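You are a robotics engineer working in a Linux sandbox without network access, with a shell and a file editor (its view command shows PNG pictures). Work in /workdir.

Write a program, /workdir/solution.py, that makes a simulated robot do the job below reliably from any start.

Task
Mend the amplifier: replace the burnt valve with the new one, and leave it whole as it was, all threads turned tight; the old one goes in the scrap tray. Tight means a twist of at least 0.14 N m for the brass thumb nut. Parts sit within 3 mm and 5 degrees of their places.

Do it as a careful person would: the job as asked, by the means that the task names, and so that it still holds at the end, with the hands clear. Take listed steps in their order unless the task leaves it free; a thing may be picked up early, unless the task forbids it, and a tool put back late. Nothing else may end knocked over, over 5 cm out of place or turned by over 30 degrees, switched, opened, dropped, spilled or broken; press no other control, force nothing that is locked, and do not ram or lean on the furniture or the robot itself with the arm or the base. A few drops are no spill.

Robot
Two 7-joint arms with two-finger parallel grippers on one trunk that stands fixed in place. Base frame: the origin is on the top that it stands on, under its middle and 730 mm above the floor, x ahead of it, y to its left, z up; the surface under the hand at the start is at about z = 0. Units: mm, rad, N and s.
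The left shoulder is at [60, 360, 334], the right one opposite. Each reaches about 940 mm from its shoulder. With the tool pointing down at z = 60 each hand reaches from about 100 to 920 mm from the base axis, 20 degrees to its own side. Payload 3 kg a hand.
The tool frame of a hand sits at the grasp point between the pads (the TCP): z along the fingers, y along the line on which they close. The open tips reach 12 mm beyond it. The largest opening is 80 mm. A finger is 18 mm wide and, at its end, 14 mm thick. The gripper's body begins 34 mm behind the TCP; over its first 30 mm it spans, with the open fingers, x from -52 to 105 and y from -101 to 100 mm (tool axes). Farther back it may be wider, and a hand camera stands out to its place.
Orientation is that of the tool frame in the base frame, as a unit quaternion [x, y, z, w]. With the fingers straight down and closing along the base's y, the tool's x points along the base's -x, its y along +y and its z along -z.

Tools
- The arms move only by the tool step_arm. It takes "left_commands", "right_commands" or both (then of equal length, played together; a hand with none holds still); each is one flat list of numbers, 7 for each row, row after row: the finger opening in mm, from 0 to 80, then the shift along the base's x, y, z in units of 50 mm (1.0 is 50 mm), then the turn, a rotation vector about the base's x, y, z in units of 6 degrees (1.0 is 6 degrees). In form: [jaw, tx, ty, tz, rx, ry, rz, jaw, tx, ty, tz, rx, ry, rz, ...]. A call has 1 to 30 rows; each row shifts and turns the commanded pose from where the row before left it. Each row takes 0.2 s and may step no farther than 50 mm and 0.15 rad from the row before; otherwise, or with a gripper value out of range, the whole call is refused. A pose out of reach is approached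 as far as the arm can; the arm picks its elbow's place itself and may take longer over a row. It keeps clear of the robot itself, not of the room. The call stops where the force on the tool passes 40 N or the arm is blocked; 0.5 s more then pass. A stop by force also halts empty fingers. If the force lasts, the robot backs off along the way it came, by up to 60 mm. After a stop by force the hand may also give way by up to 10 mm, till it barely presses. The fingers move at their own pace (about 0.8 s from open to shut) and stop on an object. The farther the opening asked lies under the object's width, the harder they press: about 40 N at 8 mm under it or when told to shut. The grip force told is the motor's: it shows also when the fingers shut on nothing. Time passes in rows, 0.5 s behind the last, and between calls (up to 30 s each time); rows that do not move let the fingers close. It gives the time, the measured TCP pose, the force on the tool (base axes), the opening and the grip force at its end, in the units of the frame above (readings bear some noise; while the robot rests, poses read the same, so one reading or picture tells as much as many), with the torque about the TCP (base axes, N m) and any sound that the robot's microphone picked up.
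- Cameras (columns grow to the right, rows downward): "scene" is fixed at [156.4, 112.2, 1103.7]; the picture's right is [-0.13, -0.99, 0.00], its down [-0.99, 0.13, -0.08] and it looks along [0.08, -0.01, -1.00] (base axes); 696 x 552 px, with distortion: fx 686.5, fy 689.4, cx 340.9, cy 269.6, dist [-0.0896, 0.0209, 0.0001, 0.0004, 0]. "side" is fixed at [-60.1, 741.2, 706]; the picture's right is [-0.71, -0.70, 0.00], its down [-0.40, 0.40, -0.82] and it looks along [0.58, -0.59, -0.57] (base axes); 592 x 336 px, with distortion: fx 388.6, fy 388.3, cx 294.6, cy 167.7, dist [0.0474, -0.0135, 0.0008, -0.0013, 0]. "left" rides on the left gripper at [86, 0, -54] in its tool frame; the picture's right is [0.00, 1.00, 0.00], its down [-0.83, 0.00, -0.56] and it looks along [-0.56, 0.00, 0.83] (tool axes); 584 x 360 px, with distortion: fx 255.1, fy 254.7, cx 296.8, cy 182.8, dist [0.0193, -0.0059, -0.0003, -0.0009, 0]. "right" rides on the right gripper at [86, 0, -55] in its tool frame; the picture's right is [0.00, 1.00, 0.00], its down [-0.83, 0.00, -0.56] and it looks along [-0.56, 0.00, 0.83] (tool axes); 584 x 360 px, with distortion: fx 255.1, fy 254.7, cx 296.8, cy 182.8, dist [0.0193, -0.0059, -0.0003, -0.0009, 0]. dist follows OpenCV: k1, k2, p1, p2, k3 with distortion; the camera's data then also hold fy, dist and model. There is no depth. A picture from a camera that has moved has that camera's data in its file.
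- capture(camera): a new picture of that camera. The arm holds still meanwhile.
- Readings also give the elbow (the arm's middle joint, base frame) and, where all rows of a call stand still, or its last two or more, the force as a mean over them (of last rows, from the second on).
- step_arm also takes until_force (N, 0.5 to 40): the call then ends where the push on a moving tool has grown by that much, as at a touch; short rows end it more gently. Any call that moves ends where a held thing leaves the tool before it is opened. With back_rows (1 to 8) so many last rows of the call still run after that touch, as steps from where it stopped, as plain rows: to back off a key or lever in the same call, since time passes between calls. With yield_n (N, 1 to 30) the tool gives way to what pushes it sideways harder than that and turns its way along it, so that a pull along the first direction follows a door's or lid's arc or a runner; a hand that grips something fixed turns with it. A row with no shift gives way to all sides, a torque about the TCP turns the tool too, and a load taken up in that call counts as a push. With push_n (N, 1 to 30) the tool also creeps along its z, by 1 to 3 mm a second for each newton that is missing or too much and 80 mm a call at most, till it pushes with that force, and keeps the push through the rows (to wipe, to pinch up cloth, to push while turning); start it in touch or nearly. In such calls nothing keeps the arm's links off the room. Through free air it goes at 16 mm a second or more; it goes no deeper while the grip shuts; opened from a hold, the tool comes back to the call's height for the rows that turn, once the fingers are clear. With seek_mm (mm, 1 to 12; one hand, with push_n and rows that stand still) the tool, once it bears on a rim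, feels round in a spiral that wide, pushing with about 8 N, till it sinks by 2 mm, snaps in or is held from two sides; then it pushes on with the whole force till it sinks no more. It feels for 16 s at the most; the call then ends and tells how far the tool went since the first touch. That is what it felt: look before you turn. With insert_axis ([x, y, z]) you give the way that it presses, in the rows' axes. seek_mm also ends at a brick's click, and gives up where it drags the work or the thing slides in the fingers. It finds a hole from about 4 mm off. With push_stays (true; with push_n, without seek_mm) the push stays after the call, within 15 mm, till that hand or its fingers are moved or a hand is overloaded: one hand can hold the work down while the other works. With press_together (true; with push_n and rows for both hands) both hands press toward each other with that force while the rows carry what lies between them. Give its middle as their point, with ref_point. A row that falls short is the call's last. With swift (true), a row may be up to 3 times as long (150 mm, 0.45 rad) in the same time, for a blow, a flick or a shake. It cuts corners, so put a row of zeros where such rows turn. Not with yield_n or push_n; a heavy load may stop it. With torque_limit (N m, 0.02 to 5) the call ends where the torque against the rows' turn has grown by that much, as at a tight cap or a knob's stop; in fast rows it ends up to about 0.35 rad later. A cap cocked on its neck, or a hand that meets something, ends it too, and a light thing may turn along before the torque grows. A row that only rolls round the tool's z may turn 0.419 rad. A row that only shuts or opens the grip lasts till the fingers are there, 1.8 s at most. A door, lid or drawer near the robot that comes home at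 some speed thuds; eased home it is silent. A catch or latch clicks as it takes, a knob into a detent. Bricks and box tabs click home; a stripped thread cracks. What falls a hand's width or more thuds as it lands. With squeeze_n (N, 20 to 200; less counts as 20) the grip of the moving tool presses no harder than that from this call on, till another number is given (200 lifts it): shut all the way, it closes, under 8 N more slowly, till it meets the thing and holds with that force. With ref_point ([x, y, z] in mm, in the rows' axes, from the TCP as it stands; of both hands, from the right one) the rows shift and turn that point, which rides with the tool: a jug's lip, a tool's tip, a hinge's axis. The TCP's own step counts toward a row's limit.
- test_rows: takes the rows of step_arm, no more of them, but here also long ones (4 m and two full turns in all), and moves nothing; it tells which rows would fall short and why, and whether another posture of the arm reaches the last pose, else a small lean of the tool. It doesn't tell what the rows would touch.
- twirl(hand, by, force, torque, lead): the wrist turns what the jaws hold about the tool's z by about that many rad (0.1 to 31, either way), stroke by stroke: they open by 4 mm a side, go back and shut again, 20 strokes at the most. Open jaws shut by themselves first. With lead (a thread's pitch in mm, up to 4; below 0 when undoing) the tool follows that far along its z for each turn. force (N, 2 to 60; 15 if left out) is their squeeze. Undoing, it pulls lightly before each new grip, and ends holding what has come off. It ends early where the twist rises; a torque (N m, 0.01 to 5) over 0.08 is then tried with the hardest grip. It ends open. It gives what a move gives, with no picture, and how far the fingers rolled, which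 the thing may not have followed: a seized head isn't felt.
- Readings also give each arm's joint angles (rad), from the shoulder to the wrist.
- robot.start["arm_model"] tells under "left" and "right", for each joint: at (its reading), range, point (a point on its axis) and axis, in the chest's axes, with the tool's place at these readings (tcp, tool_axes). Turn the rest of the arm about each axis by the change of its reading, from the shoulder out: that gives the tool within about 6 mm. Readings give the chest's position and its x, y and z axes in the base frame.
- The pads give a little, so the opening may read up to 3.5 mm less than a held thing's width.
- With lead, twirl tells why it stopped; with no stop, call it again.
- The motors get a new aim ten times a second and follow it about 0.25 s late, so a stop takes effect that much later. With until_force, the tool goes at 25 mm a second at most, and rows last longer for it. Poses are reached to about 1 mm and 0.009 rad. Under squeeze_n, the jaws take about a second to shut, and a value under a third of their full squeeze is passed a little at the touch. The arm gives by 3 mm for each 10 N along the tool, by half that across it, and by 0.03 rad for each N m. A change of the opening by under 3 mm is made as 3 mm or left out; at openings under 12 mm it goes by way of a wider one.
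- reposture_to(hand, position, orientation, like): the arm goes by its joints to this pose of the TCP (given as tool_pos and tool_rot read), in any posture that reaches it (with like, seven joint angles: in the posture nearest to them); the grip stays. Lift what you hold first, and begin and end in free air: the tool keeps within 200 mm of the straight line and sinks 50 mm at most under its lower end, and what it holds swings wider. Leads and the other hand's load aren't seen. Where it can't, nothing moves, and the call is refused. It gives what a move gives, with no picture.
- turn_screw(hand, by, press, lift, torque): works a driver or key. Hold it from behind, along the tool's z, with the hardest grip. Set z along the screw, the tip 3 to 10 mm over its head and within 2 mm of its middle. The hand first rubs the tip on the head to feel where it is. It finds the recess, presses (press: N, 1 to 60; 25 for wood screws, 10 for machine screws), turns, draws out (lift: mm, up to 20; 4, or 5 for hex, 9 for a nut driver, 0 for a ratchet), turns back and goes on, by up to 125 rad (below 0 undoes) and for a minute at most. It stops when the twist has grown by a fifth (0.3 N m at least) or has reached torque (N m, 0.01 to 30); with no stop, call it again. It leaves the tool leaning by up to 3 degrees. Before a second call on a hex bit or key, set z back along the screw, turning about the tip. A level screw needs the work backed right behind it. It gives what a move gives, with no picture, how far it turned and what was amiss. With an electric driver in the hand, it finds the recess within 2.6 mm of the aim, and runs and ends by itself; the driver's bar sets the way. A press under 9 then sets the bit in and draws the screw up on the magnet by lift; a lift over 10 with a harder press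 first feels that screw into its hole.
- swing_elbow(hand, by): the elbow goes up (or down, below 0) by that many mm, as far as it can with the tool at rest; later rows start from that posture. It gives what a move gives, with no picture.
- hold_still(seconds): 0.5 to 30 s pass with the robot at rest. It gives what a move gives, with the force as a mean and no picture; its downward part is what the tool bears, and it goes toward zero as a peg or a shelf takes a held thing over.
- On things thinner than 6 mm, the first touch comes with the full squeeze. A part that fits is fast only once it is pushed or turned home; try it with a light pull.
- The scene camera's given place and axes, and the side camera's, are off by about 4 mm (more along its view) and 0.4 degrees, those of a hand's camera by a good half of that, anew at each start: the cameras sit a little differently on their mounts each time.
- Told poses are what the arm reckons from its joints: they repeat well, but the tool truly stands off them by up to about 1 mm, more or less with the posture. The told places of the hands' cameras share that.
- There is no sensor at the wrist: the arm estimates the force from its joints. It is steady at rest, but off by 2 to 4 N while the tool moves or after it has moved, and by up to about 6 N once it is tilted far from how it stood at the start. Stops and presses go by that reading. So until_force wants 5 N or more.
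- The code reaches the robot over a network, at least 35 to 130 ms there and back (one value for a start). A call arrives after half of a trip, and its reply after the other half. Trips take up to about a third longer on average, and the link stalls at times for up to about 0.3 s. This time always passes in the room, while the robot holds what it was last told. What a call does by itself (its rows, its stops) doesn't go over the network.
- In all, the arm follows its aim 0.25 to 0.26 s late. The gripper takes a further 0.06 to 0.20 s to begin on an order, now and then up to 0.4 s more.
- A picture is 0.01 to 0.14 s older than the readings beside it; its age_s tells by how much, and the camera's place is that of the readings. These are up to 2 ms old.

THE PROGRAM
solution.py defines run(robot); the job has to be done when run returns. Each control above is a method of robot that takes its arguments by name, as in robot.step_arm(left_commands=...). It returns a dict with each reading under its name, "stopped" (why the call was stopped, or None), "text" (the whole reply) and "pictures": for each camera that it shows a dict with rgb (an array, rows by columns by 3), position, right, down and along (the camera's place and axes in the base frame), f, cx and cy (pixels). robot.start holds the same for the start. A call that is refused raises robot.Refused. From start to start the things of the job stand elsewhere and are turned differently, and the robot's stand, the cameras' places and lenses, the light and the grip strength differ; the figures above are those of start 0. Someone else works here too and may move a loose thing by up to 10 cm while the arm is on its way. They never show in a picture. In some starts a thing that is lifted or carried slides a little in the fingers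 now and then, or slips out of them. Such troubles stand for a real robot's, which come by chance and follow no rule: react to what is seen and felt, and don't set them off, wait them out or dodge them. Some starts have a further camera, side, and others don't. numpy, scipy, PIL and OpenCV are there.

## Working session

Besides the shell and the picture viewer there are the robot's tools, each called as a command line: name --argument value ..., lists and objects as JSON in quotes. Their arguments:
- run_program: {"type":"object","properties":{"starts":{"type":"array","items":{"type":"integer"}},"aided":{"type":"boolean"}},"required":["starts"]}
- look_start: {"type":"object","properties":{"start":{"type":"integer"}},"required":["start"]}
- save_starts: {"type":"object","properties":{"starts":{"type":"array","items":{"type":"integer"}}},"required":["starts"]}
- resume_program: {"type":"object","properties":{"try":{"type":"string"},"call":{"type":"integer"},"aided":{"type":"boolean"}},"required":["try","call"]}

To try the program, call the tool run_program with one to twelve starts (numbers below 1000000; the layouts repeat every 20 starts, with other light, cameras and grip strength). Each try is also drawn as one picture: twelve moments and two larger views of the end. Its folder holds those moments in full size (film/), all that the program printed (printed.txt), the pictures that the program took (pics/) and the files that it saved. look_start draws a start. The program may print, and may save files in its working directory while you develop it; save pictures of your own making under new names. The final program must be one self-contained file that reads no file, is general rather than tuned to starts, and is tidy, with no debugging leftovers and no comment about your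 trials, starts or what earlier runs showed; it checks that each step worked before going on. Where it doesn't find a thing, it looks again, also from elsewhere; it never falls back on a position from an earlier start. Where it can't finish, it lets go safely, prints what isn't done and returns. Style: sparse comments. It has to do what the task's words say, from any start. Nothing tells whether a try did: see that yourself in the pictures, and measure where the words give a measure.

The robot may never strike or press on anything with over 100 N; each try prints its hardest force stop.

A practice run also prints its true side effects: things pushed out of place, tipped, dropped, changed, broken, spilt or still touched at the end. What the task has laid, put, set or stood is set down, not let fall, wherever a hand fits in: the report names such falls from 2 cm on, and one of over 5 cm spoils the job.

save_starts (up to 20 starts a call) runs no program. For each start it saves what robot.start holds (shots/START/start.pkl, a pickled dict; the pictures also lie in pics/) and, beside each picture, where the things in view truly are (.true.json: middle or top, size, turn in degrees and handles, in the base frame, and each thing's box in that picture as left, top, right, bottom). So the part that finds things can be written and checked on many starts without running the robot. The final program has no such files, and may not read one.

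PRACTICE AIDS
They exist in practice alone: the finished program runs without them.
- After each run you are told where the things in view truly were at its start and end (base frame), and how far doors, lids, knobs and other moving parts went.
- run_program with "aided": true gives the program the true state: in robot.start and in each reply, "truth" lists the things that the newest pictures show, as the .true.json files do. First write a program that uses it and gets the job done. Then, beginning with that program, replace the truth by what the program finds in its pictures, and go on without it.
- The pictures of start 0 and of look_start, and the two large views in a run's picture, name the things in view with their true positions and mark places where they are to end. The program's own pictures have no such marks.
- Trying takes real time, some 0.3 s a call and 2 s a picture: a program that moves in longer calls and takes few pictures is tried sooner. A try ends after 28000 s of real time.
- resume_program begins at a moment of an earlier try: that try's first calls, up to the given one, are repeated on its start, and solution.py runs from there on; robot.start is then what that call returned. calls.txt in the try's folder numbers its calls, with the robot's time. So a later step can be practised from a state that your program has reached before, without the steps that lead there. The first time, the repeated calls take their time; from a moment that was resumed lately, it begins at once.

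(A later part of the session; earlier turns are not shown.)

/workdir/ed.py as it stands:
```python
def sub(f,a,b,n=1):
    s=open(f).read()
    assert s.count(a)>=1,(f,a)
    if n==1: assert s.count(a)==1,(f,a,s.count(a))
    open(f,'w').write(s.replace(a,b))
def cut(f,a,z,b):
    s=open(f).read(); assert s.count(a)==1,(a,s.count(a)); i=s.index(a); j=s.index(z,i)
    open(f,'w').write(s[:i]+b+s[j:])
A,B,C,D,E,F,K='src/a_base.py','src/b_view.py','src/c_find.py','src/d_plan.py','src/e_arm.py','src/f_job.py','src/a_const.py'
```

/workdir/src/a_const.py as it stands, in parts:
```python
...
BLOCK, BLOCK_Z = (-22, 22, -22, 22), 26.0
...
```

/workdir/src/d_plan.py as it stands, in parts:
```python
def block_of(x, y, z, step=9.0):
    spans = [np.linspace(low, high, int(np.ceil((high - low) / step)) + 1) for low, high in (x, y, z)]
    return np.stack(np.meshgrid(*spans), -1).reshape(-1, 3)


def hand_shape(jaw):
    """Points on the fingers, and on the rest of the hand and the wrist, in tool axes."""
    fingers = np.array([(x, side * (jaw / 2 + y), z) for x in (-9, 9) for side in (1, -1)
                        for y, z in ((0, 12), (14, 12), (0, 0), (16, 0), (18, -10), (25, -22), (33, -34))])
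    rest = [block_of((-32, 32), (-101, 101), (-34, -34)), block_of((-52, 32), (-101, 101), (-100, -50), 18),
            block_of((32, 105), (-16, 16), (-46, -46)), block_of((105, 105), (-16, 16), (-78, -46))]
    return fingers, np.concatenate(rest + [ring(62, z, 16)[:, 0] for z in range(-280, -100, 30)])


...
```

```bash
cd /workdir && cat src/e_arm.py dbg.py
```

```text
def between(start, poses, step, swing):
    """The way from start through these poses, cut into steps."""
    way, (p0, axes0) = [], start
    for p, axes in poses:
        spin = Rotation.from_matrix(axes @ axes0.T).as_rotvec()
        count = int(np.ceil(max(np.linalg.norm(p - p0) / step, np.degrees(np.linalg.norm(spin)) / swing, 1e-6)))
        way += [(p0 + (p - p0) * k / count, Rotation.from_rotvec(spin * k / count).as_matrix() @ axes0)
                for k in range(1, count + 1)]
        p0, axes0 = p, axes
    return way


class Arm:
    """One arm. aim and aim_axes are the pose that it was last told, held the width of what it carries."""

    def __init__(self, robot, side, readings):
        self.robot, self.side, self.readings = robot, side, readings
        self.shoulder = np.array([60, 360 if side == "left" else -360, 0])
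        self.offset, self.balance = np.zeros(3), np.ones(3)
        self.jaw, self.held, self.snapped = 80.0, None, False
        self.sync()

    def read(self, name):
        return np.array(self.readings[f"{self.side}_{name}"], float)

    @property
    def tcp(self):
        return self.read("tool_pos")

    @property
    def axes(self):
        return Rotation.from_quat(self.read("tool_rot")).as_matrix()

    @property
    def opening(self):
        return float(self.read("opening"))

    @property
    def pose(self):
        return self.aim, self.aim_axes

    def sync(self, share=1.0):
        if share == 1:
            self.aim, self.aim_axes = self.tcp, self.axes
        else:
            error = Rotation.from_matrix(self.axes @ self.aim_axes.T).as_rotvec()
            self.aim = self.aim + share * (self.tcp - self.aim)
            self.aim_axes = Rotation.from_rotvec(share * error).as_matrix() @ self.aim_axes

    def call(self, name, **arguments):
        try:
            reply = getattr(self.robot, name)(**arguments)
        except self.robot.Refused as refusal:
            raise Trouble(f"{name} was refused: {refusal}")
        self.readings.update(reply)
        return reply

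    def view(self):
        picture = self.call("capture", camera=self.side)["pictures"][self.side]
        return View(picture, self.tcp, self.axes, self.opening, self.offset, self.balance)

    def rows(self, poses):
        rows, (p0, axes0) = [], self.pose
        for p, axes in poses:
            spin = Rotation.from_matrix(axes @ axes0.T).as_rotvec(degrees=True)
            rows += [self.jaw, *(p - p0) / 50, *spin / 6]
            p0, axes0 = p, axes
        return {f"{self.side}_commands": [float(v) for v in rows]}

    def heading(self, p, axes):
        """The hand's yaw, counted the way that the wrist can turn."""
        outward = bearing(p - self.shoulder)
        return outward + wrap(bearing(axes[:, 1]) - 90 - outward)

    def route(self, start, end, height):
        """The corners of a way up to this height, across and down."""
        (p0, axes0), (p1, axes1) = start, end
        up, down = at(p0, max(p0[2], height)), at(p1, max(p1[2], height))
        yaws = self.heading(p0, axes0), self.heading(p1, axes1)
        halfway = [((up + down) / 2, pointing(np.mean(yaws)))] if np.ptp(yaws) > 120 else []
        return [(up, axes0)] * int(up[2] > p0[2] + 2) + halfway + [(down, axes1)] + [end] * int(down[2] > p1[2])

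    def reaches(self, corners):
        try:
            return "every row is in reach" in self.robot.test_rows(**self.rows(between(self.pose, corners, 90, 45)))["text"]
        except self.robot.Refused:
            return False

    def follow(self, way, **options):
        """Runs the rows. Returns whether a stop that was asked for ended them."""
        for first in range(0, len(way), 30):
            part = [self.pose] + way[first:first + 30]
            reply = self.call("step_arm", **self.rows(part[1:]), **options)
            self.aim, self.aim_axes = part[-1][0].copy(), part[-1][1]
            stop = reply["stopped"] or ""
            short = "out of reach" in reply["text"]
            for sound in re.findall("snap|pop", reply["text"].partition("heard:")[2].split("\n")[0]):
                self.snapped = sound == "snap"
            touched = "row's line" in stop
            if touched:
                row = min(int(stop.partition("row ")[2].split()[0].strip(":")), len(part) - 1)
                start, along = part[row - 1][0], part[row][0] - part[row - 1][0]
                self.aim = start + along * ((self.tcp - start) @ along) / max(along @ along, 1e-9)
                self.aim_axes = part[row][1] if np.allclose(part[row][1], part[row - 1][1], atol=0.01) else self.axes
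            elif stop or short or "push_n" in options:
                self.sync()
            if self.held and ("left the tool" in stop or self.opening < self.held - 6):
                self.held = None
                raise Trouble("a part slipped out of the hand")
            check(not short, f"the {self.side} arm can't reach")
            check(not stop or touched or "torque grew" in stop or "push_n" in options, f"the {self.side} arm was stopped")
            if stop:
                return True
        return False

    def move(self, p=None, axes=None, step=40.0, swing=7.5, **options):
        pose = (self.aim if p is None else np.array(p, float), self.aim_axes if axes is None else axes)
        return self.follow(between(self.pose, [pose], step, swing), **options)

    def shift(self, by, **options):
        return self.move(self.aim + by, **options)

    def rest(self, rows=1, **options):
        return self.follow([self.pose] * rows, **options)

    def fly(self, p, axes, step=40.0):
        """A move through free air, after which the readings tell how far the aim has drifted."""
        self.move(p, axes, step)
        self.sync(0.35)

    def travel(self, p, axes, jaw=None, height=CLEAR_Z):
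        """Goes up to this height, sets the jaws there, and goes across and down."""
        step = 30 if self.held else 45
        if self.aim[2] < height - 2:
            self.fly(at(self.aim, height), self.aim_axes, step)
        if jaw and not self.held:
            self.jaw = float(jaw)
        for corner in self.route(self.pose, (np.array(p, float), axes), height):
            self.fly(*corner, step)

    def look_down(self, eye, yaw=0, jaw=80):
        axes = pointing(yaw, CAMERA_LEAN)
        self.travel(eye - axes @ CAMERA, axes, jaw)
        return self.view()

    def approach(self, p, axes):
        check(not self.move(p, axes, step=8, until_force=9), "something was in the way of the fingers")

    def touch(self, z, above=24, below=6):
        """Goes down till the tool or its load bears, at about this height. Returns the height."""
        if self.aim[2] > z + above:
            self.move(at(self.aim, z + above), step=25)
        for _ in range(5):
            if not self.move(at(self.aim, z - below), step=5, until_force=5.5) or self.tcp[2] < z + 2:
                break
            height = self.tcp[2]
            self.shift(-1.5 * Z)
            if self.tcp[2] > height - 0.8:
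                self.shift(1.5 * Z)
                break
        return self.tcp[2]

    def seek(self, force, width):
        self.rest(3, push_n=force, seek_mm=width, insert_axis=[0, 0, -1])
        return self.tcp[2]

    def press_home(self, force):
        """Pushes the held part down, feeling for its seat if it bears on the rim. Tells whether it snapped in."""
        self.rest(6, push_n=force)
        if not self.snapped:
            self.shift(3 * Z)
            self.seek(force, 4)
        return self.snapped

    def open(self, jaw):
        self.held, self.jaw = None, float(jaw)
        self.rest()

    def grip(self, force):
        self.jaw = 0.0
        self.rest(squeeze_n=force)
        return self.opening

    def take(self, force, width):
        """Grips, and tells whether a thing of this width is between the fingers."""
        if abs(self.grip(force) - width) < 3:
            self.held, self.snapped = self.opening, False
        return self.held is not None

    def wound(self, limit):
        return abs(self.read("joint angles")[2]) > limit

    def unwind(self):
        """Goes to a roomy place and brings the elbow back over the arm's line there."""
        self.travel(at(self.shoulder + 420 * X, 400), DOWN, 80)
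        if self.wound(0.2):
            self.call("reposture_to", hand=self.side, position=self.aim.tolist(), like=[0, -0.3, 0, 2.3, 0, 1.1, 0],
                      orientation=Rotation.from_matrix(self.aim_axes).as_quat().tolist())
            self.sync()




# ---- development hooks ----
import pickle as _pk, sys as _sys
np.set_printoptions(precision=2, suppress=True, linewidth=220)
_LOG = []
def log(*a):
    if not _LOG: _LOG.append(open('log.txt', 'w'))
    print(*a, file=_LOG[0], flush=True)
def _where(skip=2):
    f, names = _sys._getframe(skip), []
    while f:
        n = f.f_code.co_name
        if n == 'run': break
        if not n.startswith(('_', '<')) and n not in ('follow', 'move', 'rest', 'shift', 'view', 'call'): names.append(n)
        f = f.f_back
    return names[::-1]
_N = [0]
_call = Arm.call
def _logged_call(self, name, **kw):
    reply = _call(self, name, **kw); _N[0] += 1
    w = _where()
    if name == 'capture':
        p = reply['pictures'][self.side]
        fn = 'p%04d_%s_%s' % (_N[0], self.side[0], w[-1] if w else 'run')
        _pk.dump({**p, 'tcp': self.tcp, 'R': self.axes, 'opening': self.opening, 'offset': self.offset, 'balance': self.balance, 'truth': reply.get('truth'), 'where': w}, open(fn + '.pkl', 'wb'))
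        log(_N[0], 'PIC', fn)
    else:
        extra = [l[:110] for l in reply['text'].split('\n') if not l.startswith(('left joints', 'right joints', 'left_', 'right_', 'chest', 'time_s', 'head pan', 'stops so'))]
        opts = {k: v for k, v in kw.items() if not k.endswith('commands') and name == 'step_arm'}
        log(_N[0], '%.1f' % reply['time_s'], self.side[0], '/'.join(w[-3:]), name if name != 'step_arm' else '', opts or '', 'at', self.tcp, 'F', self.read('force'), 'T', self.read('torque'), 'op', self.opening, self.read('grip_force'), 'j', self.read('joint angles'), extra or '')
    return reply
Arm.call = _logged_call
def now(readings, name): return [t for t in readings.get('truth') or [] if t['name'] == name and 'centre' in t]
def _fmt(x):
    if isinstance(x, (np.ndarray, float, np.floating)): return str(np.round(x, 2))
    if isinstance(x, tuple): return '(' + ', '.join(_fmt(y) for y in x) + ')'
    return str(x)[:60]
def _wrap(name, holder=None):
    f = globals()[name] if holder is None else getattr(holder, name)
    def g(*a, **k):
        r = f(*a, **k)
        log('   =', name, _fmt(r), '<-', [_fmt(x) for x in a if isinstance(x, np.ndarray) and x.size < 5])
        return r
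    if holder is None: globals()[name] = g
    else: setattr(holder, name, g)
for _n in ('camera_offset', 'white_balance', 'fit_chassis', 'find_nut', 'find_valve', 'find_cage', 'find_shield', 'find_hole', 'find_socket', 'find_stripe', 'find_base', 'shows_tray'): _wrap(_n)
for _n in ('amplifier', 'tray', 'block', 'leaflet'): _wrap(_n, Ground)
for _n in ('touch', 'seek', 'reaches'): _wrap(_n, Arm)
if 'Job' in globals():
    for _n in ('feel_nut', 'free_spot', 'plan_carry', 'comes_up'): _wrap(_n, Job)
    _tinit = Trouble.__init__
    def _ti(self, *a):
        _tinit(self, *a); log('!!! TROUBLE', a, _where()); print('!', _N[0], _where()[1:3], str(a[0])[:80])
    Trouble.__init__ = _ti
    _view = Arm.view
    _last = {}
    def _v(self):
        v = _view(self)
        out = []
        for t in self.readings.get('truth') or []:
            if 'centre' not in t: continue
            k = t['name'] + ('' if 'nut' not in t['name'] else 'L' if t['centre'][1] > _last.get('amplifier chassis', [[0, 75]])[0][1] else 'R')
            s = (t['centre'], t['yaw'], t['tilt'])
            if _last.get(k) != s: out.append((k,) + s); _last[k] = s
        if out: log('   TRUTH', out)
        return v
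    Arm.view = _v
    _spin = Job.spin
    def _sp(self, arm, *a):
        _spin(self, arm, *a)
        if 'truth' in self.left.robot.start and _PEEK: arm.view()
    Job.spin = _sp
    _stroke = Job.stroke
    def _st(self, arm, *a, **k):
        r = _stroke(self, arm, *a, **k); log('   = stroke', int(r))
        if 'truth' in self.left.robot.start and _PEEK: arm.view()
        return r
    Job.stroke = _st
_PEEK = True
_PEEK = False
if 'Job' in globals():
    _reaches2 = Arm.reaches
    def _r2(self, *a, **k):
        _N[0] += 1
        return _reaches2(self, *a, **k)
    Arm.reaches = _r2
    _attempt = Job.attempt
    _STEP = [0]
    def _dump(job):
        d = {k: v for k, v in job.__dict__.items() if not isinstance(v, Arm) and k not in ('parked', 'ground', 'robot', 'put_down', 'asides', 'carries')}
        arms = {a.side: {k: v for k, v in a.__dict__.items() if k not in ('robot', 'readings')} for a in (job.left, job.right)}
        g = None if job.ground is None else {k: v for k, v in job.ground.__dict__.items() if k != 'views'}
        _pk.dump((d, arms, g, job.arm.side, [a.side for a in job.parked], _N[0]), open('state%02d.pkl' % _STEP[0], 'wb'))
        log('STATE', _STEP[0], 'call', _N[0])
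    def _restore(job, path):
        d, arms, g, side, parked, n = _pk.load(open(path, 'rb'))
        job.__dict__.update(d)
        for s, a in arms.items(): getattr(job, s).__dict__.update(a)
        if g is not None:
            job.ground = Ground.__new__(Ground); job.ground.__dict__.update(g)
        job.arm, job.parked, _N[0] = getattr(job, side), [getattr(job, s) for s in parked], n
    def _at(self, step):
        _dump(self); _STEP[0] += 1
        return _attempt(self, step)
    Job.attempt = _at
    def _resume(path, first, last=99):
        init, steps = Job.__init__, Job.steps
        def i2(self, robot):
            init(self, robot); _restore(self, path); _STEP[0] = first
        Job.__init__ = i2
        Job.steps = lambda self: steps(self)[first:last]
```

```bash
cd /workdir && cat src/f_job.py
```

```text
class Job:
    def __init__(self, robot):
        readings = dict(robot.start)
        self.left, self.right = Arm(robot, "left", readings), Arm(robot, "right", readings)
        self.arm, self.parked = self.left, []
        self.amp = self.tray = self.block = self.ground = self.leaflet = self.valve = None
        self.cage = self.shield = None
        self.nuts, self.studs, self.seats = {}, {}, {}
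        self.put_down, self.carries = None, []
        self.asides = itertools.cycle([0 * X, 0 * X, 40 * Y, 40 * Y, -40 * X, -40 * X])

    def park(self, arm):
        if arm not in self.parked:
            arm.unwind()
            if self.amp is not None:
                arm.fly((350, self.amp[1] + 540, 440) if arm is self.left else (380, -520, 440), DOWN)
            self.parked.append(arm)

    def use(self, arm):
        self.park(self.right if arm is self.left else self.left)
        self.arm = arm
        if arm in self.parked:
            self.parked.remove(arm)
        return arm

    # Finding things

    def survey(self):
        views = []
        for arm, y in ((self.left, 330), (self.right, -120)):
            self.arm, fits = arm, []
            for yaw in (0, 15, -15):
                view = arm.look_down(np.array([400, y, 470]), yaw, 50)
                fits.append(camera_offset(view))
                if fits[-1][1] > 0.8:
                    break
            arm.offset = arm.offset + max(fits, key=lambda fit: fit[1])[0]
            arm.balance = arm.balance * white_balance(arm.view())
            views.append(arm.look_down(np.array([400, y, 470]) + next(self.asides)))
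        self.ground = ground = Ground(views)
        self.amp = need(ground.amplifier(), "the amplifier")
        self.tray = need(ground.tray(), "the scrap tray")
        self.block = need(ground.block(), "the wooden block")
        self.leaflet = ground.leaflet(self.amp)

    def look_at_amplifier(self, arm, caged):
        for shift, height in ((0, 430), (-30, 380), (20, 480)):
            view = arm.look_down(place(self.amp, (40 + shift, shift, height)), self.amp[2])
            pose = fit_chassis(view, self.amp, caged)
            if pose is None:
                pose = Ground([view]).amplifier()
                pose = None if pose is None else fit_chassis(view, pose, caged)
            if pose is not None:
                break
        self.amp = need(pose, "the amplifier")
        return view

    def solids(self):
        """What stands on the mat while the amplifier is open, as (pose, box, top)."""
        solids = [(self.amp, box, top) for box, top in FITTINGS + [(CHASSIS, CHASSIS_Z), ((-12, 44, 112, 144), NUT_TOP)]]
        solids += [(self.block, BLOCK, BLOCK_Z - 3), (self.tray, TRAY, TRAY_Z)] + self.leaflet
        if self.cage is not None:
            solids += [(self.cage, CAGE_BODY[0], CAGE_GRIP + 14), (self.cage, CAGE_FOOT, MAT_Z + 3)]
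        if self.shield is not None:
            solids.append((at(self.shield, 0), SHIELD, MAT_Z + 76))
        return solids

    def free_spot(self, ground, box, near, yaw):
        """The pose nearest to near at which such a box stands on the bare mat."""
        bare = ground.mat.copy()
        for pose, taken, _ in self.solids():
            bare &= beyond(pose, taken, ground.points) > 0
        spots = ground.points[ground.fitting(bare, box, yaw, 11)]
        check(len(spots), "the mat has no free place")
        return at(spots[np.argmin(np.linalg.norm(spots - at(near, 0), axis=1))], yaw)

    # The thumb nuts. end is 1 for the left one, which the right arm works, and -1 for the right one.

    def over_nut(self, end, swing=35):
        return pointing(self.amp[2] + 180 - end * (90 - swing), 36)

    def look_at_end(self, end):
        """Looks at this end of the chassis. Returns the arm, its view and the pose of the amplifier in it."""
        arm = self.use(self.right if end > 0 else self.left)
        for _ in range(2):
            arm.travel(place(self.amp, (0, end * STUD_Y, 230)), self.over_nut(end), 32)
            view = arm.view()
            pose = fit_chassis(view, self.amp, True)
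            if pose is not None:
                return arm, view, pose
            self.look_at_amplifier(arm, True)
        raise Trouble("the amplifier wasn't found")

    def close_in_on_nut(self, arm, end, nut):
        """Brings the open fingers around the nut whose top is at about this place. Returns its true place."""
        for height, reach in ((45, 8), (22, 5)):
            arm.fly(nut + height * Z, self.over_nut(end))
            nut = need(find_nut(arm.view(), nut, reach), "the nut")
        arm.fly(nut + 20 * Z, self.over_nut(end))
        arm.approach(nut + 3.5 * Z, self.over_nut(end))
        return nut

    def feel_nut(self, arm, end, nut):
        """The height of the TCP with the shut fingertips on the nut."""
        axes = self.over_nut(end)
        tips = at(nut - axes @ (-9, 0, 12), nut[2] + 15)
        arm.move(at(arm.aim, tips[2] + 10), axes)
        arm.jaw = 0.0
        arm.move(tips + 10 * Z)
        arm.rest(2, squeeze_n=25)
        arm.touch(tips[2], above=8)
        arm.shift(-0.7 * Z)
        height = arm.tcp[2]
        arm.move(tips + 10 * Z)
        arm.open(32)
        arm.fly(at(nut, tips[2] + 10), axes)
        return height

    def grip_nut(self, arm, p, force):
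        """Grips the nut on its stud. That draws the hand over its middle, and p is corrected by as much."""
        before, across = arm.tcp, arm.axes[:, 1]
        check(abs(arm.grip(force) - NUT_WIDTH) < 3, "the fingers missed the nut")
        p += 0.8 * across * ((arm.tcp - before) @ across)

    def stroke(self, arm, end, p, sense, **options):
        """Turns the nut by the little that the cage leaves room for; sense 1 undoes it."""
        first, last = (20, 50) if sense * end > 0 else (50, 20)
        arm.move(p, self.over_nut(end, first))
        self.grip_nut(arm, p, 60 if sense > 0 else 40)
        stopped = arm.move(p, self.over_nut(end, last), swing=4, **options)
        arm.open(32)
        return stopped

    def spin(self, arm, end, p, sense, cycles):
        """Spins a loose nut by wiping it with each finger in turn."""
        axes = self.over_nut(end, 25)
        across, middle = axes[:, 1], p - 2 * unit(axes[:, 2] * [1, 1, 0])
        along = sense * np.cross(Z, across)
        arm.move(p, axes)
        arm.open(24)
        cycle = [middle + 7 * a * along + 3.7 * b * across for a, b in ((-1, -1), (1, -1), (1, 1), (-1, 1))]
        arm.follow([(corner, axes) for corner in [middle - 7 * along] + cycle * cycles + [middle - 7 * along, p]])

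    def comes_up(self, arm, p):
        self.grip_nut(arm, p, 25)
        height = arm.tcp[2]
        arm.shift(3 * Z)
        free = arm.tcp[2] - height > 2
        if not free:
            arm.shift(-3 * Z)
        return free

    def lay_nut_down(self, arm, end):
        spot = place(self.amp, (31.5, end * 131, NUT_TOP - 3))
        arm.move(at(arm.aim, 102), step=10)
        arm.move(at(spot, 102), self.over_nut(end), step=15)
        arm.touch(CHASSIS_Z + NUT_GRIP)
        self.nuts[end] = spot
        arm.open(28)
        arm.shift(40 * Z)

    def take_off_nut(self, end):
        arm, view, amp = self.look_at_end(end)
        self.put_down = lambda arm: self.lay_nut_down(arm, end)
        nut = find_nut(view, place(amp, (0, end * STUD_Y, NUT_TOP)), 5)
        if nut is None and end in self.nuts:
            return
        nut = self.close_in_on_nut(arm, end, need(nut, "the nut"))
        p = nut + 3.5 * Z
        if end not in self.seats:
            self.studs[end] = (nut - at(amp, 0)) @ rz(amp[2])
            self.seats[end] = self.feel_nut(arm, end, nut)
            arm.approach(p, self.over_nut(end))
        for batch in range(16):
            for _ in range(2 * (batch % 8 == 0)):
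                self.stroke(arm, end, p, 1)
            self.spin(arm, end, p, 1, 6)
            p[2] = min(p[2] + 0.9, NUT_TOP + 7.5)
            if batch > 2 and self.comes_up(arm, p):
                self.nuts[end], arm.held = nut, arm.opening
                return self.lay_nut_down(arm, end)
            arm.open(32)
        raise Trouble("the nut doesn't come off")

    def put_on_nut(self, end):
        arm, view, amp = self.look_at_end(end)
        self.put_down = lambda arm: self.lay_nut_down(arm, end)
        stud = place(amp, self.studs[end])
        if find_nut(view, stud + 3 * Z, 3) is None:
            arm.jaw = 28.0
            nut = need(find_nut(view, self.nuts[end], 40), "the nut")
            self.nuts[end] = self.close_in_on_nut(arm, end, nut)
            check(arm.take(25, NUT_WIDTH), "the fingers missed the nut")
            self.start_nut(arm, end, stud)
        else:
            self.close_in_on_nut(arm, end, stud + 3 * Z)
        self.run_nut_down(arm, end, stud)

    def start_nut(self, arm, end, stud):
        arm.move(at(arm.aim, 102), step=10)
        arm.fly(at(stud, 102), self.over_nut(end))
        for _ in range(3):
            nut = need(find_nut(arm.view(), arm.tcp - 3.5 * Z, 6), "the nut")
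            arm.move(at(arm.tcp + stud - nut, 100), self.over_nut(end))
            if arm.touch(86, above=11) < 89 or arm.seek(4, 3) < 89:
                break
            arm.fly(at(stud, 102), self.over_nut(end))
        else:
            raise Trouble("the nut doesn't go on its stud")
        p = at(stud, 84.5)
        for _ in range(5):
            arm.held = None
            arm.move(at(arm.aim, arm.tcp[2] - 1.5), self.over_nut(end, 35 - 15 * end), swing=4)
            if not self.comes_up(arm, p):
                return arm.open(32)
            arm.shift(-3 * Z)
            arm.open(32)
            arm.move(at(stud, 86), self.over_nut(end, 35 + 15 * end))
            arm.grip(25)
        raise Trouble("the nut's thread doesn't catch")

    def tighten(self, arm, end, p):
        """Tells whether the nut has borne the twist that was asked in three strokes."""
        borne = 0
        for _ in range(10):
            borne += self.stroke(arm, end, p, -1, torque_limit=TIGHT)
            if borne == 3:
                return True
        return False

    def run_nut_down(self, arm, end, stud):
        p, rise = at(stud, NUT_TOP + 3.5), 5.0
        self.grip_nut(arm, p, 25)
        arm.open(32)
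        for _ in range(6):
            for _ in range(int(rise) + 2):
                self.spin(arm, end, p + np.clip(rise - 1, 0, 4) * Z, -1, 6)
                rise -= 0.9
            arm.open(32)
            for _ in range(2):
                self.stroke(arm, end, p, -1)
            rise = self.feel_nut(arm, end, at(p, NUT_TOP)) - self.seats[end]
            arm.approach(p, self.over_nut(end))
            if rise < 0.9 and self.tighten(arm, end, p):
                break
        else:
            raise Trouble("the nut doesn't get tight")
        arm.move(axes=self.over_nut(end))
        arm.shift(40 * Z)

    # The cage

    def set_cage_down(self, arm):
        axes = pointing(self.cage[2] - 90)
        arm.move(at(arm.aim, CLEAR_Z), step=15)
        arm.fly((self.cage[0], self.amp[1] - 40, CLEAR_Z), axes, step=25)
        arm.fly(at(self.cage, MAT_Z + CAGE_GRIP + 40), axes, step=25)
        arm.touch(MAT_Z + CAGE_GRIP)
        arm.open(40)
        arm.shift(50 * Z)

    def take_off_cage(self):
        arm = self.use(self.left)
        self.look_at_amplifier(arm, True)
        self.cage, self.put_down = None, self.set_cage_down
        self.cage = self.free_spot(self.ground, CAGE_FOOT, (245, -165), self.amp[2])
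        axes = pointing(self.amp[2] - 90)
        for aside in (0, -12, 12):
            handle = place(self.amp, (aside, 0, CHASSIS_Z + CAGE_GRIP))
            arm.travel(handle + 48 * Z, axes, 48, 0 if aside else CLEAR_Z)
            if arm.touch(handle[2], above=48, below=0) > handle[2] + 3:
                arm.shift(4 * Z)
            if arm.aim[2] < handle[2] + 27 and arm.take(60, 12):
                break
            arm.open(48)
            arm.move(handle + 48 * Z)
        else:
            raise Trouble("the fingers missed the cage")
        arm.move(at(self.amp, arm.aim[2]), step=4, until_force=8)
        check(not arm.shift(20 * Z, step=5, until_force=16), "the cage doesn't come off")
        self.set_cage_down(arm)

    def put_on_cage(self):
        arm = self.use(self.left)
        self.look_at_amplifier(arm, False)
        for height in (150, 50):
            arm.travel(place(self.cage, (0, height / 4, MAT_Z + CAGE_GRIP + height)), pointing(self.cage[2] - 90), 60,
                       0 if height < 100 else CLEAR_Z)
            seen = need(find_cage(arm.view()), "the cage")
            turned = wrap(2 * (seen[2] - self.cage[2])) / 2
            if apart(seen, self.cage) > 6 or abs(turned) > 3:
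                self.cage = at(seen, self.cage[2] + turned)
        handle, axes = at(self.cage, MAT_Z + CAGE_GRIP), pointing(self.cage[2] - 90)
        arm.jaw = 40.0
        arm.fly(handle + 25 * Z, axes)
        arm.approach(handle, axes)
        check(arm.take(60, 12), "the fingers missed the cage")
        self.put_down = self.set_cage_down
        seat, axes = at(self.amp, CHASSIS_Z + CAGE_GRIP), pointing(self.amp[2] - 90)
        arm.move(handle + 40 * Z, step=15)
        arm.fly((handle[0], self.amp[1] - 40, CLEAR_Z), axes, step=25)
        arm.fly(at(seat, CLEAR_Z), axes, step=25)
        check(not arm.move(seat + 28 * Z, axes, step=10, until_force=10), "the cage doesn't go over the valves")
        for along, twist in ((0, 0), (0, 0.8), (0, -0.8), (5, 0), (-5, 0), (0, 1.6), (0, -1.6)):
            arm.move(place(self.amp, (0, along, seat[2] + 28)), rz(twist) @ axes, step=8)
            height = arm.touch(seat[2], above=28)
            if height < seat[2] + 7 or arm.seek(5, 4) < height - 9:
                arm.open(40)
                return arm.shift(50 * Z)
        raise Trouble("the cage doesn't go on its studs")

    # The shield and the burnt valve

    def reach_into_socket(self, arm, jaw, z):
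        self.look_at_amplifier(arm, False)
        p, axes = place(self.amp, (0, SOCKET_Y, z)), pointing(self.amp[2] + 90)
        arm.travel(at(p, 158), axes, jaw)
        arm.approach(p, axes)

    def set_shield_down(self, arm):
        arm.move(at(arm.aim, CARRY_Z), step=20)
        arm.travel(at(self.shield, MAT_Z + SHIELD_GRIP + 30), pointing(self.amp[2] + 90), height=CARRY_Z)
        arm.touch(MAT_Z + SHIELD_GRIP)
        arm.open(56)
        arm.shift(50 * Z)

    def take_off_shield(self):
        arm = self.use(self.right)
        self.shield, self.put_down = None, self.set_shield_down
        self.shield = self.free_spot(self.ground, SHIELD, place(self.amp, (48, -185, 0)), 0)
        self.reach_into_socket(arm, 56, CHASSIS_Z + SHIELD_GRIP)
        if not arm.take(30, 39.5):
            return arm.open(56)
        arm.shift(15 * Z, step=5)
        self.set_shield_down(arm)

    def put_on_shield(self):
        arm = self.use(self.right)
        self.look_at_amplifier(arm, False)
        top, axes = at(self.shield, MAT_Z + 76), pointing(self.amp[2] + 90)
        for height, reach in ((110, 40), (40, 10)):
            arm.travel(top + height * Z, axes, 60, 0 if height < 100 else CLEAR_Z)
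            seen = need(find_shield(arm.view(), top, reach), "the shield")
            if apart(seen, top) > 4:
                self.shield = top = seen
        arm.fly(top + 20 * Z, axes)
        arm.approach(at(top, MAT_Z + SHIELD_GRIP), axes)
        check(arm.take(30, 39.5), "the fingers missed the shield")
        self.put_down = self.set_shield_down
        seat = place(self.amp, (0, SOCKET_Y, CHASSIS_Z + SHIELD_GRIP))
        arm.travel(at(seat, 220), axes, height=CARRY_Z)
        for _ in range(3):
            check(arm.touch(seat[2], above=100) < seat[2] + 35, "the shield doesn't go over the valve")
            if arm.press_home(16):
                arm.open(56)
                return arm.shift(50 * Z)
            arm.move(at(seat, arm.aim[2] + 12), axes)
        raise Trouble("the shield doesn't snap home")

    def scrap_burnt_valve(self):
        arm = self.use(self.right)
        self.reach_into_socket(arm, 44, 114)
        check(arm.take(30, 27), "the fingers missed the burnt valve")
        self.put_down = self.lay_in_tray
        arm.shift(20 * Z, step=3)
        self.lay_in_tray(arm)

    def lay_in_tray(self, arm):
        axes, load = pointing(-70, 58), block_of((-19, 19), (-19, 19), (-20, 68), 90)
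        for _ in range(4):
            arm.travel(at(self.tray, 225) + 130 * rz(-70)[:, 0], pointing(-70, CAMERA_LEAN), height=CARRY_Z)
            self.tray = need(Ground([arm.view().hide(load)]).tray(), "the scrap tray")
            p = at(self.tray, 55) + 14 * rz(-70)[:, 0]
            arm.fly(p + 110 * Z, axes, step=30)
            arm.fly(p + 45 * Z, axes, step=20)
            if shows_tray(arm.view().hide(load), self.tray):
                arm.touch(p[2], above=30, below=12)
                arm.open(50)
                return arm.shift(60 * Z)
        raise Trouble("the scrap tray wasn't found")

    # The new valve

    def look_for_valve(self, arm):
        if arm.wound(0.6):
            arm.unwind()
        for eye in ((400, 200, 470), (330, 100, 430), (450, 300, 470), (350, -100, 470)):
            view = arm.look_down(np.array(eye) + self.amp[1] * Y)
            self.valve = find_valve(view, view.eye, 400, self.tray)
            if self.valve is not None:
                break
        need(self.valve, "the new valve")
        eye = at(self.valve, 300)
        eye[0] = max(eye[0], arm.shoulder[0] + 260)
        self.valve = need(find_valve(arm.look_down(eye), self.valve, 120, self.tray), "the new valve")

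    def strain(self, arm, valve, grasp):
        """How awkward this grasp of the lying valve is; inf where there's no room for it."""
        p, axes = valve_grasp(valve, *grasp)
        _, lean, roll, along, depth = grasp
        wrist = apart(p - 210 * axes[:, 2], arm.shoulder)
        turned = abs(arm.heading(p, axes) - bearing(p - arm.shoulder))
        if not 270 < wrist < 795 or turned > 150 or hand_room(self.solids(), p, axes, 44) < 4:
            return np.inf
        cramped = max(0, 335 - wrist) / 10 + max(0, wrist - 740) / 30
        return abs(lean) / 20 + abs(roll) / 8 + abs(along) / 8 + (depth - 5) ** 2 / 10 + cramped + turned / 150

    def can_upright(self, valve):
        forearm = place(valve, [(100, -85, 235)])
        return (abs(wrap(valve[2] + 10)) < 65 and clearance(self.leaflet, forearm) > 58
                and self.strain(self.left, valve, UPRIGHTING) < 6)

    def good_spots(self):
        """Poses around the block in which the valve can be stood up, even if it rolls a little."""
        solids, spots = self.solids(), []
        for p in place(self.block, grid(np.arange(-130, 60, 20), np.arange(-30, 150, 20)).reshape(-1, 3)):
            for spot in (at(p, yaw) for yaw in (0, -30, 30, -60)):
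                outline = place(spot, block_of((-52, 52), (-32, 32), (MAT_Z, MAT_Z)))
                if (clearance(solids, outline) > 0 and self.ground.covers(outline)
                        and all(self.can_upright(spot + error) for error in ((5, -7, -5), (-5, -7, 5)))):
                    spots.append(spot)
        return spots

    def plan_carry(self):
        """An arm, a grasp and a better place for the valve, from which it can be stood up."""
        self.park(self.left)
        spots, best = self.good_spots(), place(self.block, (10, 95, 0))

        def cost(way):
            return self.strain(way[0], self.valve, way[1]) + 1.5 * self.carries.count((way[0], way[1][0]))

        plans = [(first + second, arm, grasp, spot)
                 for first, (arm, grasp) in cheapest(list(itertools.product((self.left, self.right), CARRYING)), cost, 40)
                 for second, spot in cheapest(spots, lambda spot: self.strain(arm, spot, grasp) / 2 + apart(spot, best) / 80
                                              + abs(spot[2]) / 40, 21)[::5]]
        for _, arm, grasp, spot in sorted(plans, key=lambda plan: plan[0]):
            start, end = valve_grasp(self.valve, *grasp), valve_grasp(spot, *grasp)
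            if arm.reaches(arm.route(arm.pose, start, CLEAR_Z) + self.low_route(arm, start, end)):
                self.carries.append((arm, grasp[0]))
                return arm, grasp, spot
        raise Trouble("no hand gets at the new valve")

    def low_route(self, arm, start, end):
        """The lowest route on which a lying valve and the hand pass everything."""
        solids = self.solids()
        for height in range(70, 220, 20):
            corners = arm.route(start, end, height)
            if all(hand_room(solids, p, axes, 27) > 12 and clearance(solids, ring(55, -30, 16)[:, 0] + p) > 0
                   for p, axes in between(start, corners, 20, 10) if p[2] > height - 1):
                break
        return corners

    def lay_valve_down(self, arm, spot, grasp):
        p, axes = valve_grasp(spot, *grasp)
        for corner in self.low_route(arm, arm.pose, (p + 24 * Z, axes)):
            arm.fly(*corner, step=30)
        arm.touch(p[2])
        arm.open(44)
        arm.shift(60 * Z)

    def grasp_valve(self, arm, grasp):
        for height in (100, 35):
            p, axes = valve_grasp(self.valve, *grasp)
            arm.travel(p + height * Z, axes, 44, 0 if height < 100 else CLEAR_Z)
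            seen = need(find_valve(arm.view(), self.valve, 10), "the new valve")
            check(apart(seen, self.valve) < 10 and abs(wrap(seen[2] - self.valve[2])) < 14, "the new valve has moved")
            if grasp == UPRIGHTING or arm is self.right:
                self.valve = seen
        arm.approach(*valve_grasp(self.valve, *grasp))
        self.put_down = lambda arm: self.lay_valve_down(arm, self.valve, grasp)
        check(arm.take(30, 26.5 if grasp[3] > 0 else 31), "the fingers missed the new valve")

    def stand_valve_up(self, arm):
        view = arm.look_down(at(self.block, 300))
        hole = need(find_hole(view, at(self.block, BLOCK_Z)), "the block's hole")
        self.block = at(hole, self.block[2])
        for _ in range(3):
            self.look_for_valve(self.use(self.left))
            if self.can_upright(self.valve):
                break
            carrier, grasp, spot = self.plan_carry()
            self.grasp_valve(self.use(carrier), grasp)
            self.lay_valve_down(carrier, spot, grasp)
        else:
            raise Trouble("the new valve doesn't lie well")
        if arm.wound(0.2):
            arm.unwind()
        self.grasp_valve(arm, UPRIGHTING)
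        arm.shift(70 * Z, step=15)
        axes = pointing(-75, -47)
        p = at(hole, 64.3) - 3.5 * rz(-75)[:, 0]
        arm.fly(at(hole, 125), pointing(-35), step=30)
        arm.fly(at(p, 115), axes)
        check(arm.touch(p[2], above=35, below=8) < p[2] + 6 or arm.seek(5, 6) < p[2] + 6, "the new valve doesn't go into the block")
        arm.open(50)
        arm.shift(-50 * axes[:, 2])
        arm.shift(60 * Z)

    def look_at_block(self, arm, yaw, height=0):
        """Whether the valve stands in the block, and the bearing of its stripe if that shows from this side."""
        foot = at(self.block, BLOCK_Z)
        arm.travel(at(foot, 125) - 20 * rz(yaw)[:, 0], pointing(yaw), 60, height)
        view = arm.view()
        seen = find_base(view, foot, X)
        return seen is not None, find_stripe(view, foot if seen is None else seen)

    def look_for_stripe(self, arm):
        for yaw in (0, -70, -140, 70, 140, -35, -105, 35, 105):
            _, stripe = self.look_at_block(arm, yaw, 0 if yaw else CLEAR_Z)
            if stripe is not None and abs(wrap(stripe - 180 - yaw)) > 25:
                _, stripe = self.look_at_block(arm, np.clip(wrap(stripe - 180), -145, 145))
            if stripe is not None:
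                return stripe
        raise Trouble("the new valve's stripe wasn't found")

    def plug_valve_in(self, arm):
        if arm.wound(0.6):
            arm.unwind()
        self.look_at_amplifier(arm, False)
        stripe = self.look_for_stripe(arm)
        yaw = min((wrap(stripe - 180 + aside) for aside in (-40, 40)), key=abs)
        arm.travel(at(self.block, 115), pointing(yaw), 44, 0)
        arm.approach(at(self.block, BLOCK_Z + VALVE_GRIP), pointing(yaw))
        self.put_down = lambda arm: self.stand_in_block(arm, yaw)
        check(arm.take(45, 26.5), "the fingers missed the new valve")
        arm.shift(25 * Z, step=8)
        socket = place(self.amp, (0, SOCKET_Y, 64))
        arm.travel(at(socket, 190), pointing(wrap(yaw + self.amp[2] + 180 - stripe)), height=CARRY_Z - 20)
        for _ in range(3):
            view = arm.view()
            seen = find_socket(view, socket)
            foot = need(find_base(view, arm.tcp - VALVE_GRIP * Z, Z), "the new valve")
            error = wrap(self.amp[2] + 180 - need(find_stripe(view, foot), "the new valve's stripe"))
            error -= np.clip(error, -4, 4) / 2
            p = (socket if seen is None else seen) - rz(error) @ (foot - arm.tcp)
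            arm.fly(at(p, 165), rz(error) @ arm.axes)
            arm.touch(114, above=40)
            if arm.press_home(25):
                arm.open(40)
                return arm.shift(60 * Z)
            arm.shift(20 * Z, step=4)
            arm.fly(at(socket, 190), arm.aim_axes)
        raise Trouble("the new valve doesn't go into its socket")

    def fit_new_valve(self):
        arm = self.use(self.left)
        if self.valve is None or not self.look_at_block(arm, 0, CLEAR_Z)[0]:
            self.stand_valve_up(arm)
        self.plug_valve_in(arm)

    def stand_in_block(self, arm, yaw):
        arm.travel(at(self.block, BLOCK_Z + VALVE_GRIP + 45), pointing(yaw), height=CARRY_Z - 20)
        arm.touch(BLOCK_Z + VALVE_GRIP, above=45)
        arm.seek(5, 4)
        arm.open(44)
        arm.shift(60 * Z)

    # The order of work

    def recover(self):
        """Sets down what the hand holds, and draws the hand back."""
        arm = self.arm
        if arm.held:
            with contextlib.suppress(Trouble):
                return self.put_down(arm)
        with contextlib.suppress(Trouble):
            if arm.held:
                arm.touch(MAT_Z + 20, above=500)
            arm.open(np.clip(arm.opening + 8, 32, 80))
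            arm.shift(60 * Z)

    def steps(self):
        return [("look over the bench", self.survey),
                ("take off the left nut", lambda: self.take_off_nut(1)),
                ("take off the right nut", lambda: self.take_off_nut(-1)),
                ("take off the cage", self.take_off_cage),
                ("take off the shield", self.take_off_shield),
                ("put the burnt valve in the scrap tray", self.scrap_burnt_valve),
                ("plug the new valve in", self.fit_new_valve),
                ("put on the shield", self.put_on_shield),
                ("put on the cage", self.put_on_cage),
                ("screw on the right nut", lambda: self.put_on_nut(-1)),
                ("screw on the left nut", lambda: self.put_on_nut(1))]

    def attempt(self, step):
        for _ in range(5):
            try:
                step()
                return None
            except Trouble as trouble:
                fault = trouble
                self.recover()
        return fault


def run(robot):
    job = Job(robot)
    steps = job.steps()
    for index, (_, step) in enumerate(steps):
        fault = job.attempt(step)
        if fault:
            print(f"Stopped because {fault}. Not done:", "; ".join(name for name, _ in steps[index:]))
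            break
    job.park(job.left)
    job.park(job.right)
```

```bash
cd /workdir && cat plan.py dev.py && ls runs | tail -40
```

```text
from dev import *
import time,collections
class R:
    start=pickle.load(open('/workdir/shots/0/start.pkl','rb'))
def job_of(run):
    job=Job(R)
    d,arms,g,side,parked,n=pickle.load(open(f'/workdir/runs/{run}/state06.pkl','rb'))
    job.__dict__.update(d); job.ground=Ground.__new__(Ground); job.ground.__dict__.update(g)
    job.leaflet=job.ground.leaflet(job.amp)
    return job
if __name__=='__main__':
  for run in ('037_start6','037_start1','037_start18'):
    job=job_of(run); t=time.time(); sp=job.good_spots(); print(run,len(sp),time.time()-t)
    for yaw in (0,-30,30,-60): print(yaw,[(int(s[0]),int(s[1]-job.amp[1])) for s in sp if s[2]==yaw])
import glob,pickle,sys,os
import numpy as np
np.set_printoptions(precision=2,suppress=True,linewidth=200)
for f in sorted(glob.glob('/workdir/src/[a-z]_*.py')): exec(compile(open(f).read(),f,'exec'))
def loadv(f,opening=None,offset=None):
    p=pickle.load(open(f,'rb'))
    v=View(p,p['tcp'],p['R'],p.get('opening',80) if opening is None else opening,p.get('offset',np.zeros(3)) if offset is None else offset,p.get('balance',np.ones(3))); v.truth=p.get('truth'); v.pic=p
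    return v
def tr(v,name): return [t for t in v.truth if t['name']==name and 'centre' in t]
def draw(v,pts,sc=4,half=None,img=None,col=(0,255,0),label=None):
    uv=v.project(np.asarray(pts,float).reshape(-1,3)); c=(uv.min(0)+uv.max(0))/2
    half=half or int((uv.max(0)-uv.min(0)).max()/2+10)
    hx,hy=(half,half) if np.isscalar(half) else half
    M=np.array([[sc,0,sc*(hx-c[0])],[0,sc,sc*(hy-c[1])]],float)
    src=v.rgb[...,::-1] if img is None else img
    im=cv2.warpAffine(np.clip(src,0,255).astype(np.uint8),M,(int(2*hx*sc),int(2*hy*sc)),flags=cv2.INTER_CUBIC)
    if im.ndim==2: im=cv2.cvtColor(im,cv2.COLOR_GRAY2BGR)
    for u in uv@M[:,:2].T+M[:,2]: cv2.circle(im,(int(round(u[0])),int(round(u[1]))),1,col,-1)
    if label: cv2.putText(im,label,(3,12),0,.42,(0,255,255),1)
    return im
def sheet(ims,cols,out='/workdir/v/m.png'):
    h=max(i.shape[0] for i in ims);w=max(i.shape[1] for i in ims)
    ims=[cv2.copyMakeBorder(i,0,h-i.shape[0],0,w-i.shape[1],0) for i in ims]
    while len(ims)%cols: ims.append(ims[0]*0)
    cv2.imwrite(out,np.vstack([np.hstack(ims[i:i+cols]) for i in range(0,len(ims),cols)]))
033_start3
034_start3
035_start0
035_start11
035_start18
035_start2
035_start4
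035_start5
035_start7
035_start9
036_start3
037_start1
037_start10
037_start12
037_start13
037_start15
037_start16
037_start18
037_start19
037_start2
037_start5
037_start6
037_start8
038_start1
039_start1
040_start5
041_start21
041_start22
041_start24
041_start25
041_start26
041_start27
041_start28
041_start32
041_start33
041_start36
041_start37
041_start39
042_start27
043_start25
```

```bash
cd /workdir && python plan.py && python - <<'E'
from ed import *
sub(D,"""    rest = [block_of((-32, 32), (-101, 101), (-34, -34)), block_of((-52, 32), (-101, 101), (-100, -50), 18),
            block_of((32, 105), (-16, 16), (-46, -46)), block_of((105, 105), (-16, 16), (-78, -46))]""",
"""    rest = [block_of((-32, 32), (-101, 101), (-34, -34)), block_of((-32, 32), (-101, 101), (-100, -50), 18),
            block_of((-52, -52), (-48, 48), (-100, -45)), block_of((32, 105), (-16, 16), (-46, -46)),
            block_of((105, 105), (-16, 16), (-78, -46))]""")
sub(F,"(self.block, BLOCK, BLOCK_Z - 3)","(self.block, BLOCK, BLOCK_Z - 1)")
E
python plan.py
```

```text
037_start6 105 0.5843968391418457
0 [(294, 278), (294, 298), (294, 318), (294, 338), (294, 358), (294, 378), (314, 278), (314, 298), (314, 318), (314, 338), (314, 358), (314, 378), (334, 278), (334, 298), (334, 318), (334, 338), (334, 358), (334, 378), (354, 318), (354, 338), (354, 358), (354, 378), (374, 318), (374, 338), (374, 358), (374, 378), (394, 338), (394, 358), (394, 378), (414, 338), (414, 358), (414, 378), (434, 338), (434, 358), (434, 378), (454, 378), (474, 378)]
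-30 [(294, 318), (294, 338), (294, 358), (314, 318), (314, 338), (314, 358), (334, 318), (334, 338), (334, 358), (354, 318), (354, 338), (354, 358), (374, 338), (374, 358), (394, 338), (394, 358)]
30 [(294, 258), (294, 278), (294, 298), (294, 318), (294, 338), (294, 358), (314, 258), (314, 278), (314, 298), (314, 318), (314, 338), (314, 358), (334, 258), (334, 278), (334, 298), (334, 318), (334, 338), (334, 358), (354, 278), (354, 298), (354, 318), (354, 338), (354, 358), (374, 318), (374, 338), (374, 358), (394, 318), (394, 338), (394, 358), (414, 318), (414, 338), (414, 358), (434, 338), (434, 358), (454, 338), (454, 358), (474, 338), (474, 358)]
-60 [(294, 298), (294, 318), (294, 338), (314, 318), (314, 338), (334, 318), (334, 338), (354, 318), (354, 338), (374, 318), (374, 338), (394, 338), (414, 338), (434, 338)]
037_start1 108 0.5633044242858887
0 [(294, 280), (294, 300), (294, 320), (294, 340), (294, 360), (294, 380), (314, 280), (314, 300), (314, 320), (314, 340), (314, 360), (314, 380), (334, 280), (334, 300), (334, 320), (334, 340), (334, 360), (334, 380), (354, 320), (354, 340), (354, 360), (354, 380), (374, 320), (374, 340), (374, 360), (374, 380), (394, 340), (394, 360), (394, 380), (414, 340), (414, 360), (414, 380), (434, 340), (434, 360), (434, 380), (454, 380), (474, 380)]
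-30 [(294, 320), (294, 340), (294, 360), (314, 320), (314, 340), (314, 360), (334, 320), (334, 340), (334, 360), (354, 320), (354, 340), (354, 360), (374, 340), (374, 360), (394, 340), (394, 360)]
30 [(294, 240), (294, 260), (294, 280), (294, 300), (294, 320), (294, 340), (294, 360), (314, 240), (314, 260), (314, 280), (314, 300), (314, 320), (314, 340), (314, 360), (334, 240), (334, 260), (334, 280), (334, 300), (334, 320), (334, 340), (334, 360), (354, 280), (354, 300), (354, 320), (354, 340), (354, 360), (374, 320), (374, 340), (374, 360), (394, 320), (394, 340), (394, 360), (414, 320), (414, 340), (414, 360), (434, 340), (434, 360), (454, 340), (454, 360), (474, 340), (474, 360)]
-60 [(294, 300), (294, 320), (294, 340), (314, 320), (314, 340), (334, 320), (334, 340), (354, 320), (354, 340), (374, 320), (374, 340), (394, 340), (414, 340), (434, 340)]
037_start18 102 0.5580105781555176
0 [(296, 277), (296, 297), (296, 317), (296, 337), (296, 357), (296, 377), (316, 277), (316, 297), (316, 317), (316, 337), (316, 357), (316, 377), (336, 277), (336, 297), (336, 317), (336, 337), (336, 357), (336, 377), (356, 317), (356, 337), (356, 357), (356, 377), (376, 317), (376, 337), (376, 357), (376, 377), (396, 337), (396, 357), (396, 377), (416, 337), (416, 357), (416, 377), (436, 337), (436, 357), (436, 377), (456, 377)]
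-30 [(296, 317), (296, 337), (296, 357), (316, 317), (316, 337), (316, 357), (336, 317), (336, 337), (336, 357), (356, 317), (356, 337), (356, 357), (376, 337), (376, 357), (396, 337), (396, 357)]
30 [(296, 257), (296, 277), (296, 297), (296, 317), (296, 337), (296, 357), (316, 257), (316, 277), (316, 297), (316, 317), (316, 337), (316, 357), (336, 257), (336, 277), (336, 297), (336, 317), (336, 337), (336, 357), (356, 277), (356, 297), (356, 317), (356, 337), (356, 357), (376, 317), (376, 337), (376, 357), (396, 317), (396, 337), (396, 357), (416, 317), (416, 337), (416, 357), (436, 337), (436, 357), (456, 337), (456, 357), (476, 337), (476, 357)]
-60 [(296, 297), (296, 317), (316, 317), (316, 337), (336, 317), (336, 337), (356, 317), (356, 337), (376, 337), (396, 337), (416, 337), (436, 337)]
037_start6 77 0.5531940460205078
0 [(294, 278), (294, 298), (294, 318), (294, 338), (294, 358), (294, 378), (314, 318), (314, 338), (314, 358), (314, 378), (334, 338), (334, 358), (334, 378), (354, 338), (354, 358), (354, 378), (374, 318), (374, 338), (374, 358), (374, 378), (394, 338), (394, 358), (394, 378), (414, 338), (414, 358), (414, 378), (434, 338), (434, 358), (434, 378), (454, 378), (474, 378)]
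-30 [(294, 298), (294, 318), (294, 338), (294, 358), (314, 318), (314, 338), (314, 358), (334, 358)]
30 [(294, 258), (294, 278), (294, 298), (294, 318), (294, 338), (294, 358), (314, 298), (314, 318), (314, 338), (314, 358), (334, 298), (334, 318), (334, 338), (334, 358), (354, 298), (354, 318), (354, 338), (354, 358), (374, 318), (374, 338), (374, 358), (394, 318), (394, 338), (394, 358), (414, 318), (414, 338), (414, 358), (434, 338), (434, 358), (454, 338), (454, 358), (474, 338), (474, 358)]
-60 [(294, 298), (294, 318), (294, 338), (314, 318), (314, 338)]
037_start1 78 0.5364367961883545
0 [(294, 280), (294, 300), (294, 320), (294, 340), (294, 360), (294, 380), (314, 320), (314, 340), (314, 360), (314, 380), (334, 340), (334, 360), (334, 380), (354, 340), (354, 360), (354, 380), (374, 320), (374, 340), (374, 360), (374, 380), (394, 340), (394, 360), (394, 380), (414, 340), (414, 360), (414, 380), (434, 340), (434, 360), (434, 380), (454, 380), (474, 380)]
-30 [(294, 300), (294, 320), (294, 340), (294, 360), (314, 320), (314, 340), (314, 360), (334, 360)]
30 [(294, 240), (294, 260), (294, 280), (294, 300), (294, 320), (294, 340), (294, 360), (314, 300), (314, 320), (314, 340), (314, 360), (334, 300), (334, 320), (334, 340), (334, 360), (354, 300), (354, 320), (354, 340), (354, 360), (374, 320), (374, 340), (374, 360), (394, 320), (394, 340), (394, 360), (414, 320), (414, 340), (414, 360), (434, 340), (434, 360), (454, 340), (454, 360), (474, 340), (474, 360)]
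-60 [(294, 300), (294, 320), (294, 340), (314, 320), (314, 340)]
037_start18 75 0.5294556617736816
0 [(296, 277), (296, 297), (296, 317), (296, 337), (296, 357), (296, 377), (316, 317), (316, 337), (316, 357), (316, 377), (336, 337), (336, 357), (336, 377), (356, 337), (356, 357), (356, 377), (376, 317), (376, 337), (376, 357), (376, 377), (396, 337), (396, 357), (396, 377), (416, 337), (416, 357), (416, 377), (436, 337), (436, 357), (436, 377), (456, 377)]
-30 [(296, 297), (296, 317), (296, 337), (296, 357), (316, 317), (316, 337), (316, 357), (336, 357)]
30 [(296, 257), (296, 277), (296, 297), (296, 317), (296, 337), (296, 357), (316, 297), (316, 317), (316, 337), (316, 357), (336, 297), (336, 317), (336, 337), (336, 357), (356, 297), (356, 317), (356, 337), (356, 357), (376, 317), (376, 337), (376, 357), (396, 317), (396, 337), (396, 357), (416, 317), (416, 337), (416, 357), (436, 337), (436, 357), (456, 337), (456, 357), (476, 337), (476, 357)]
-60 [(296, 297), (296, 317), (316, 317), (316, 337)]
```

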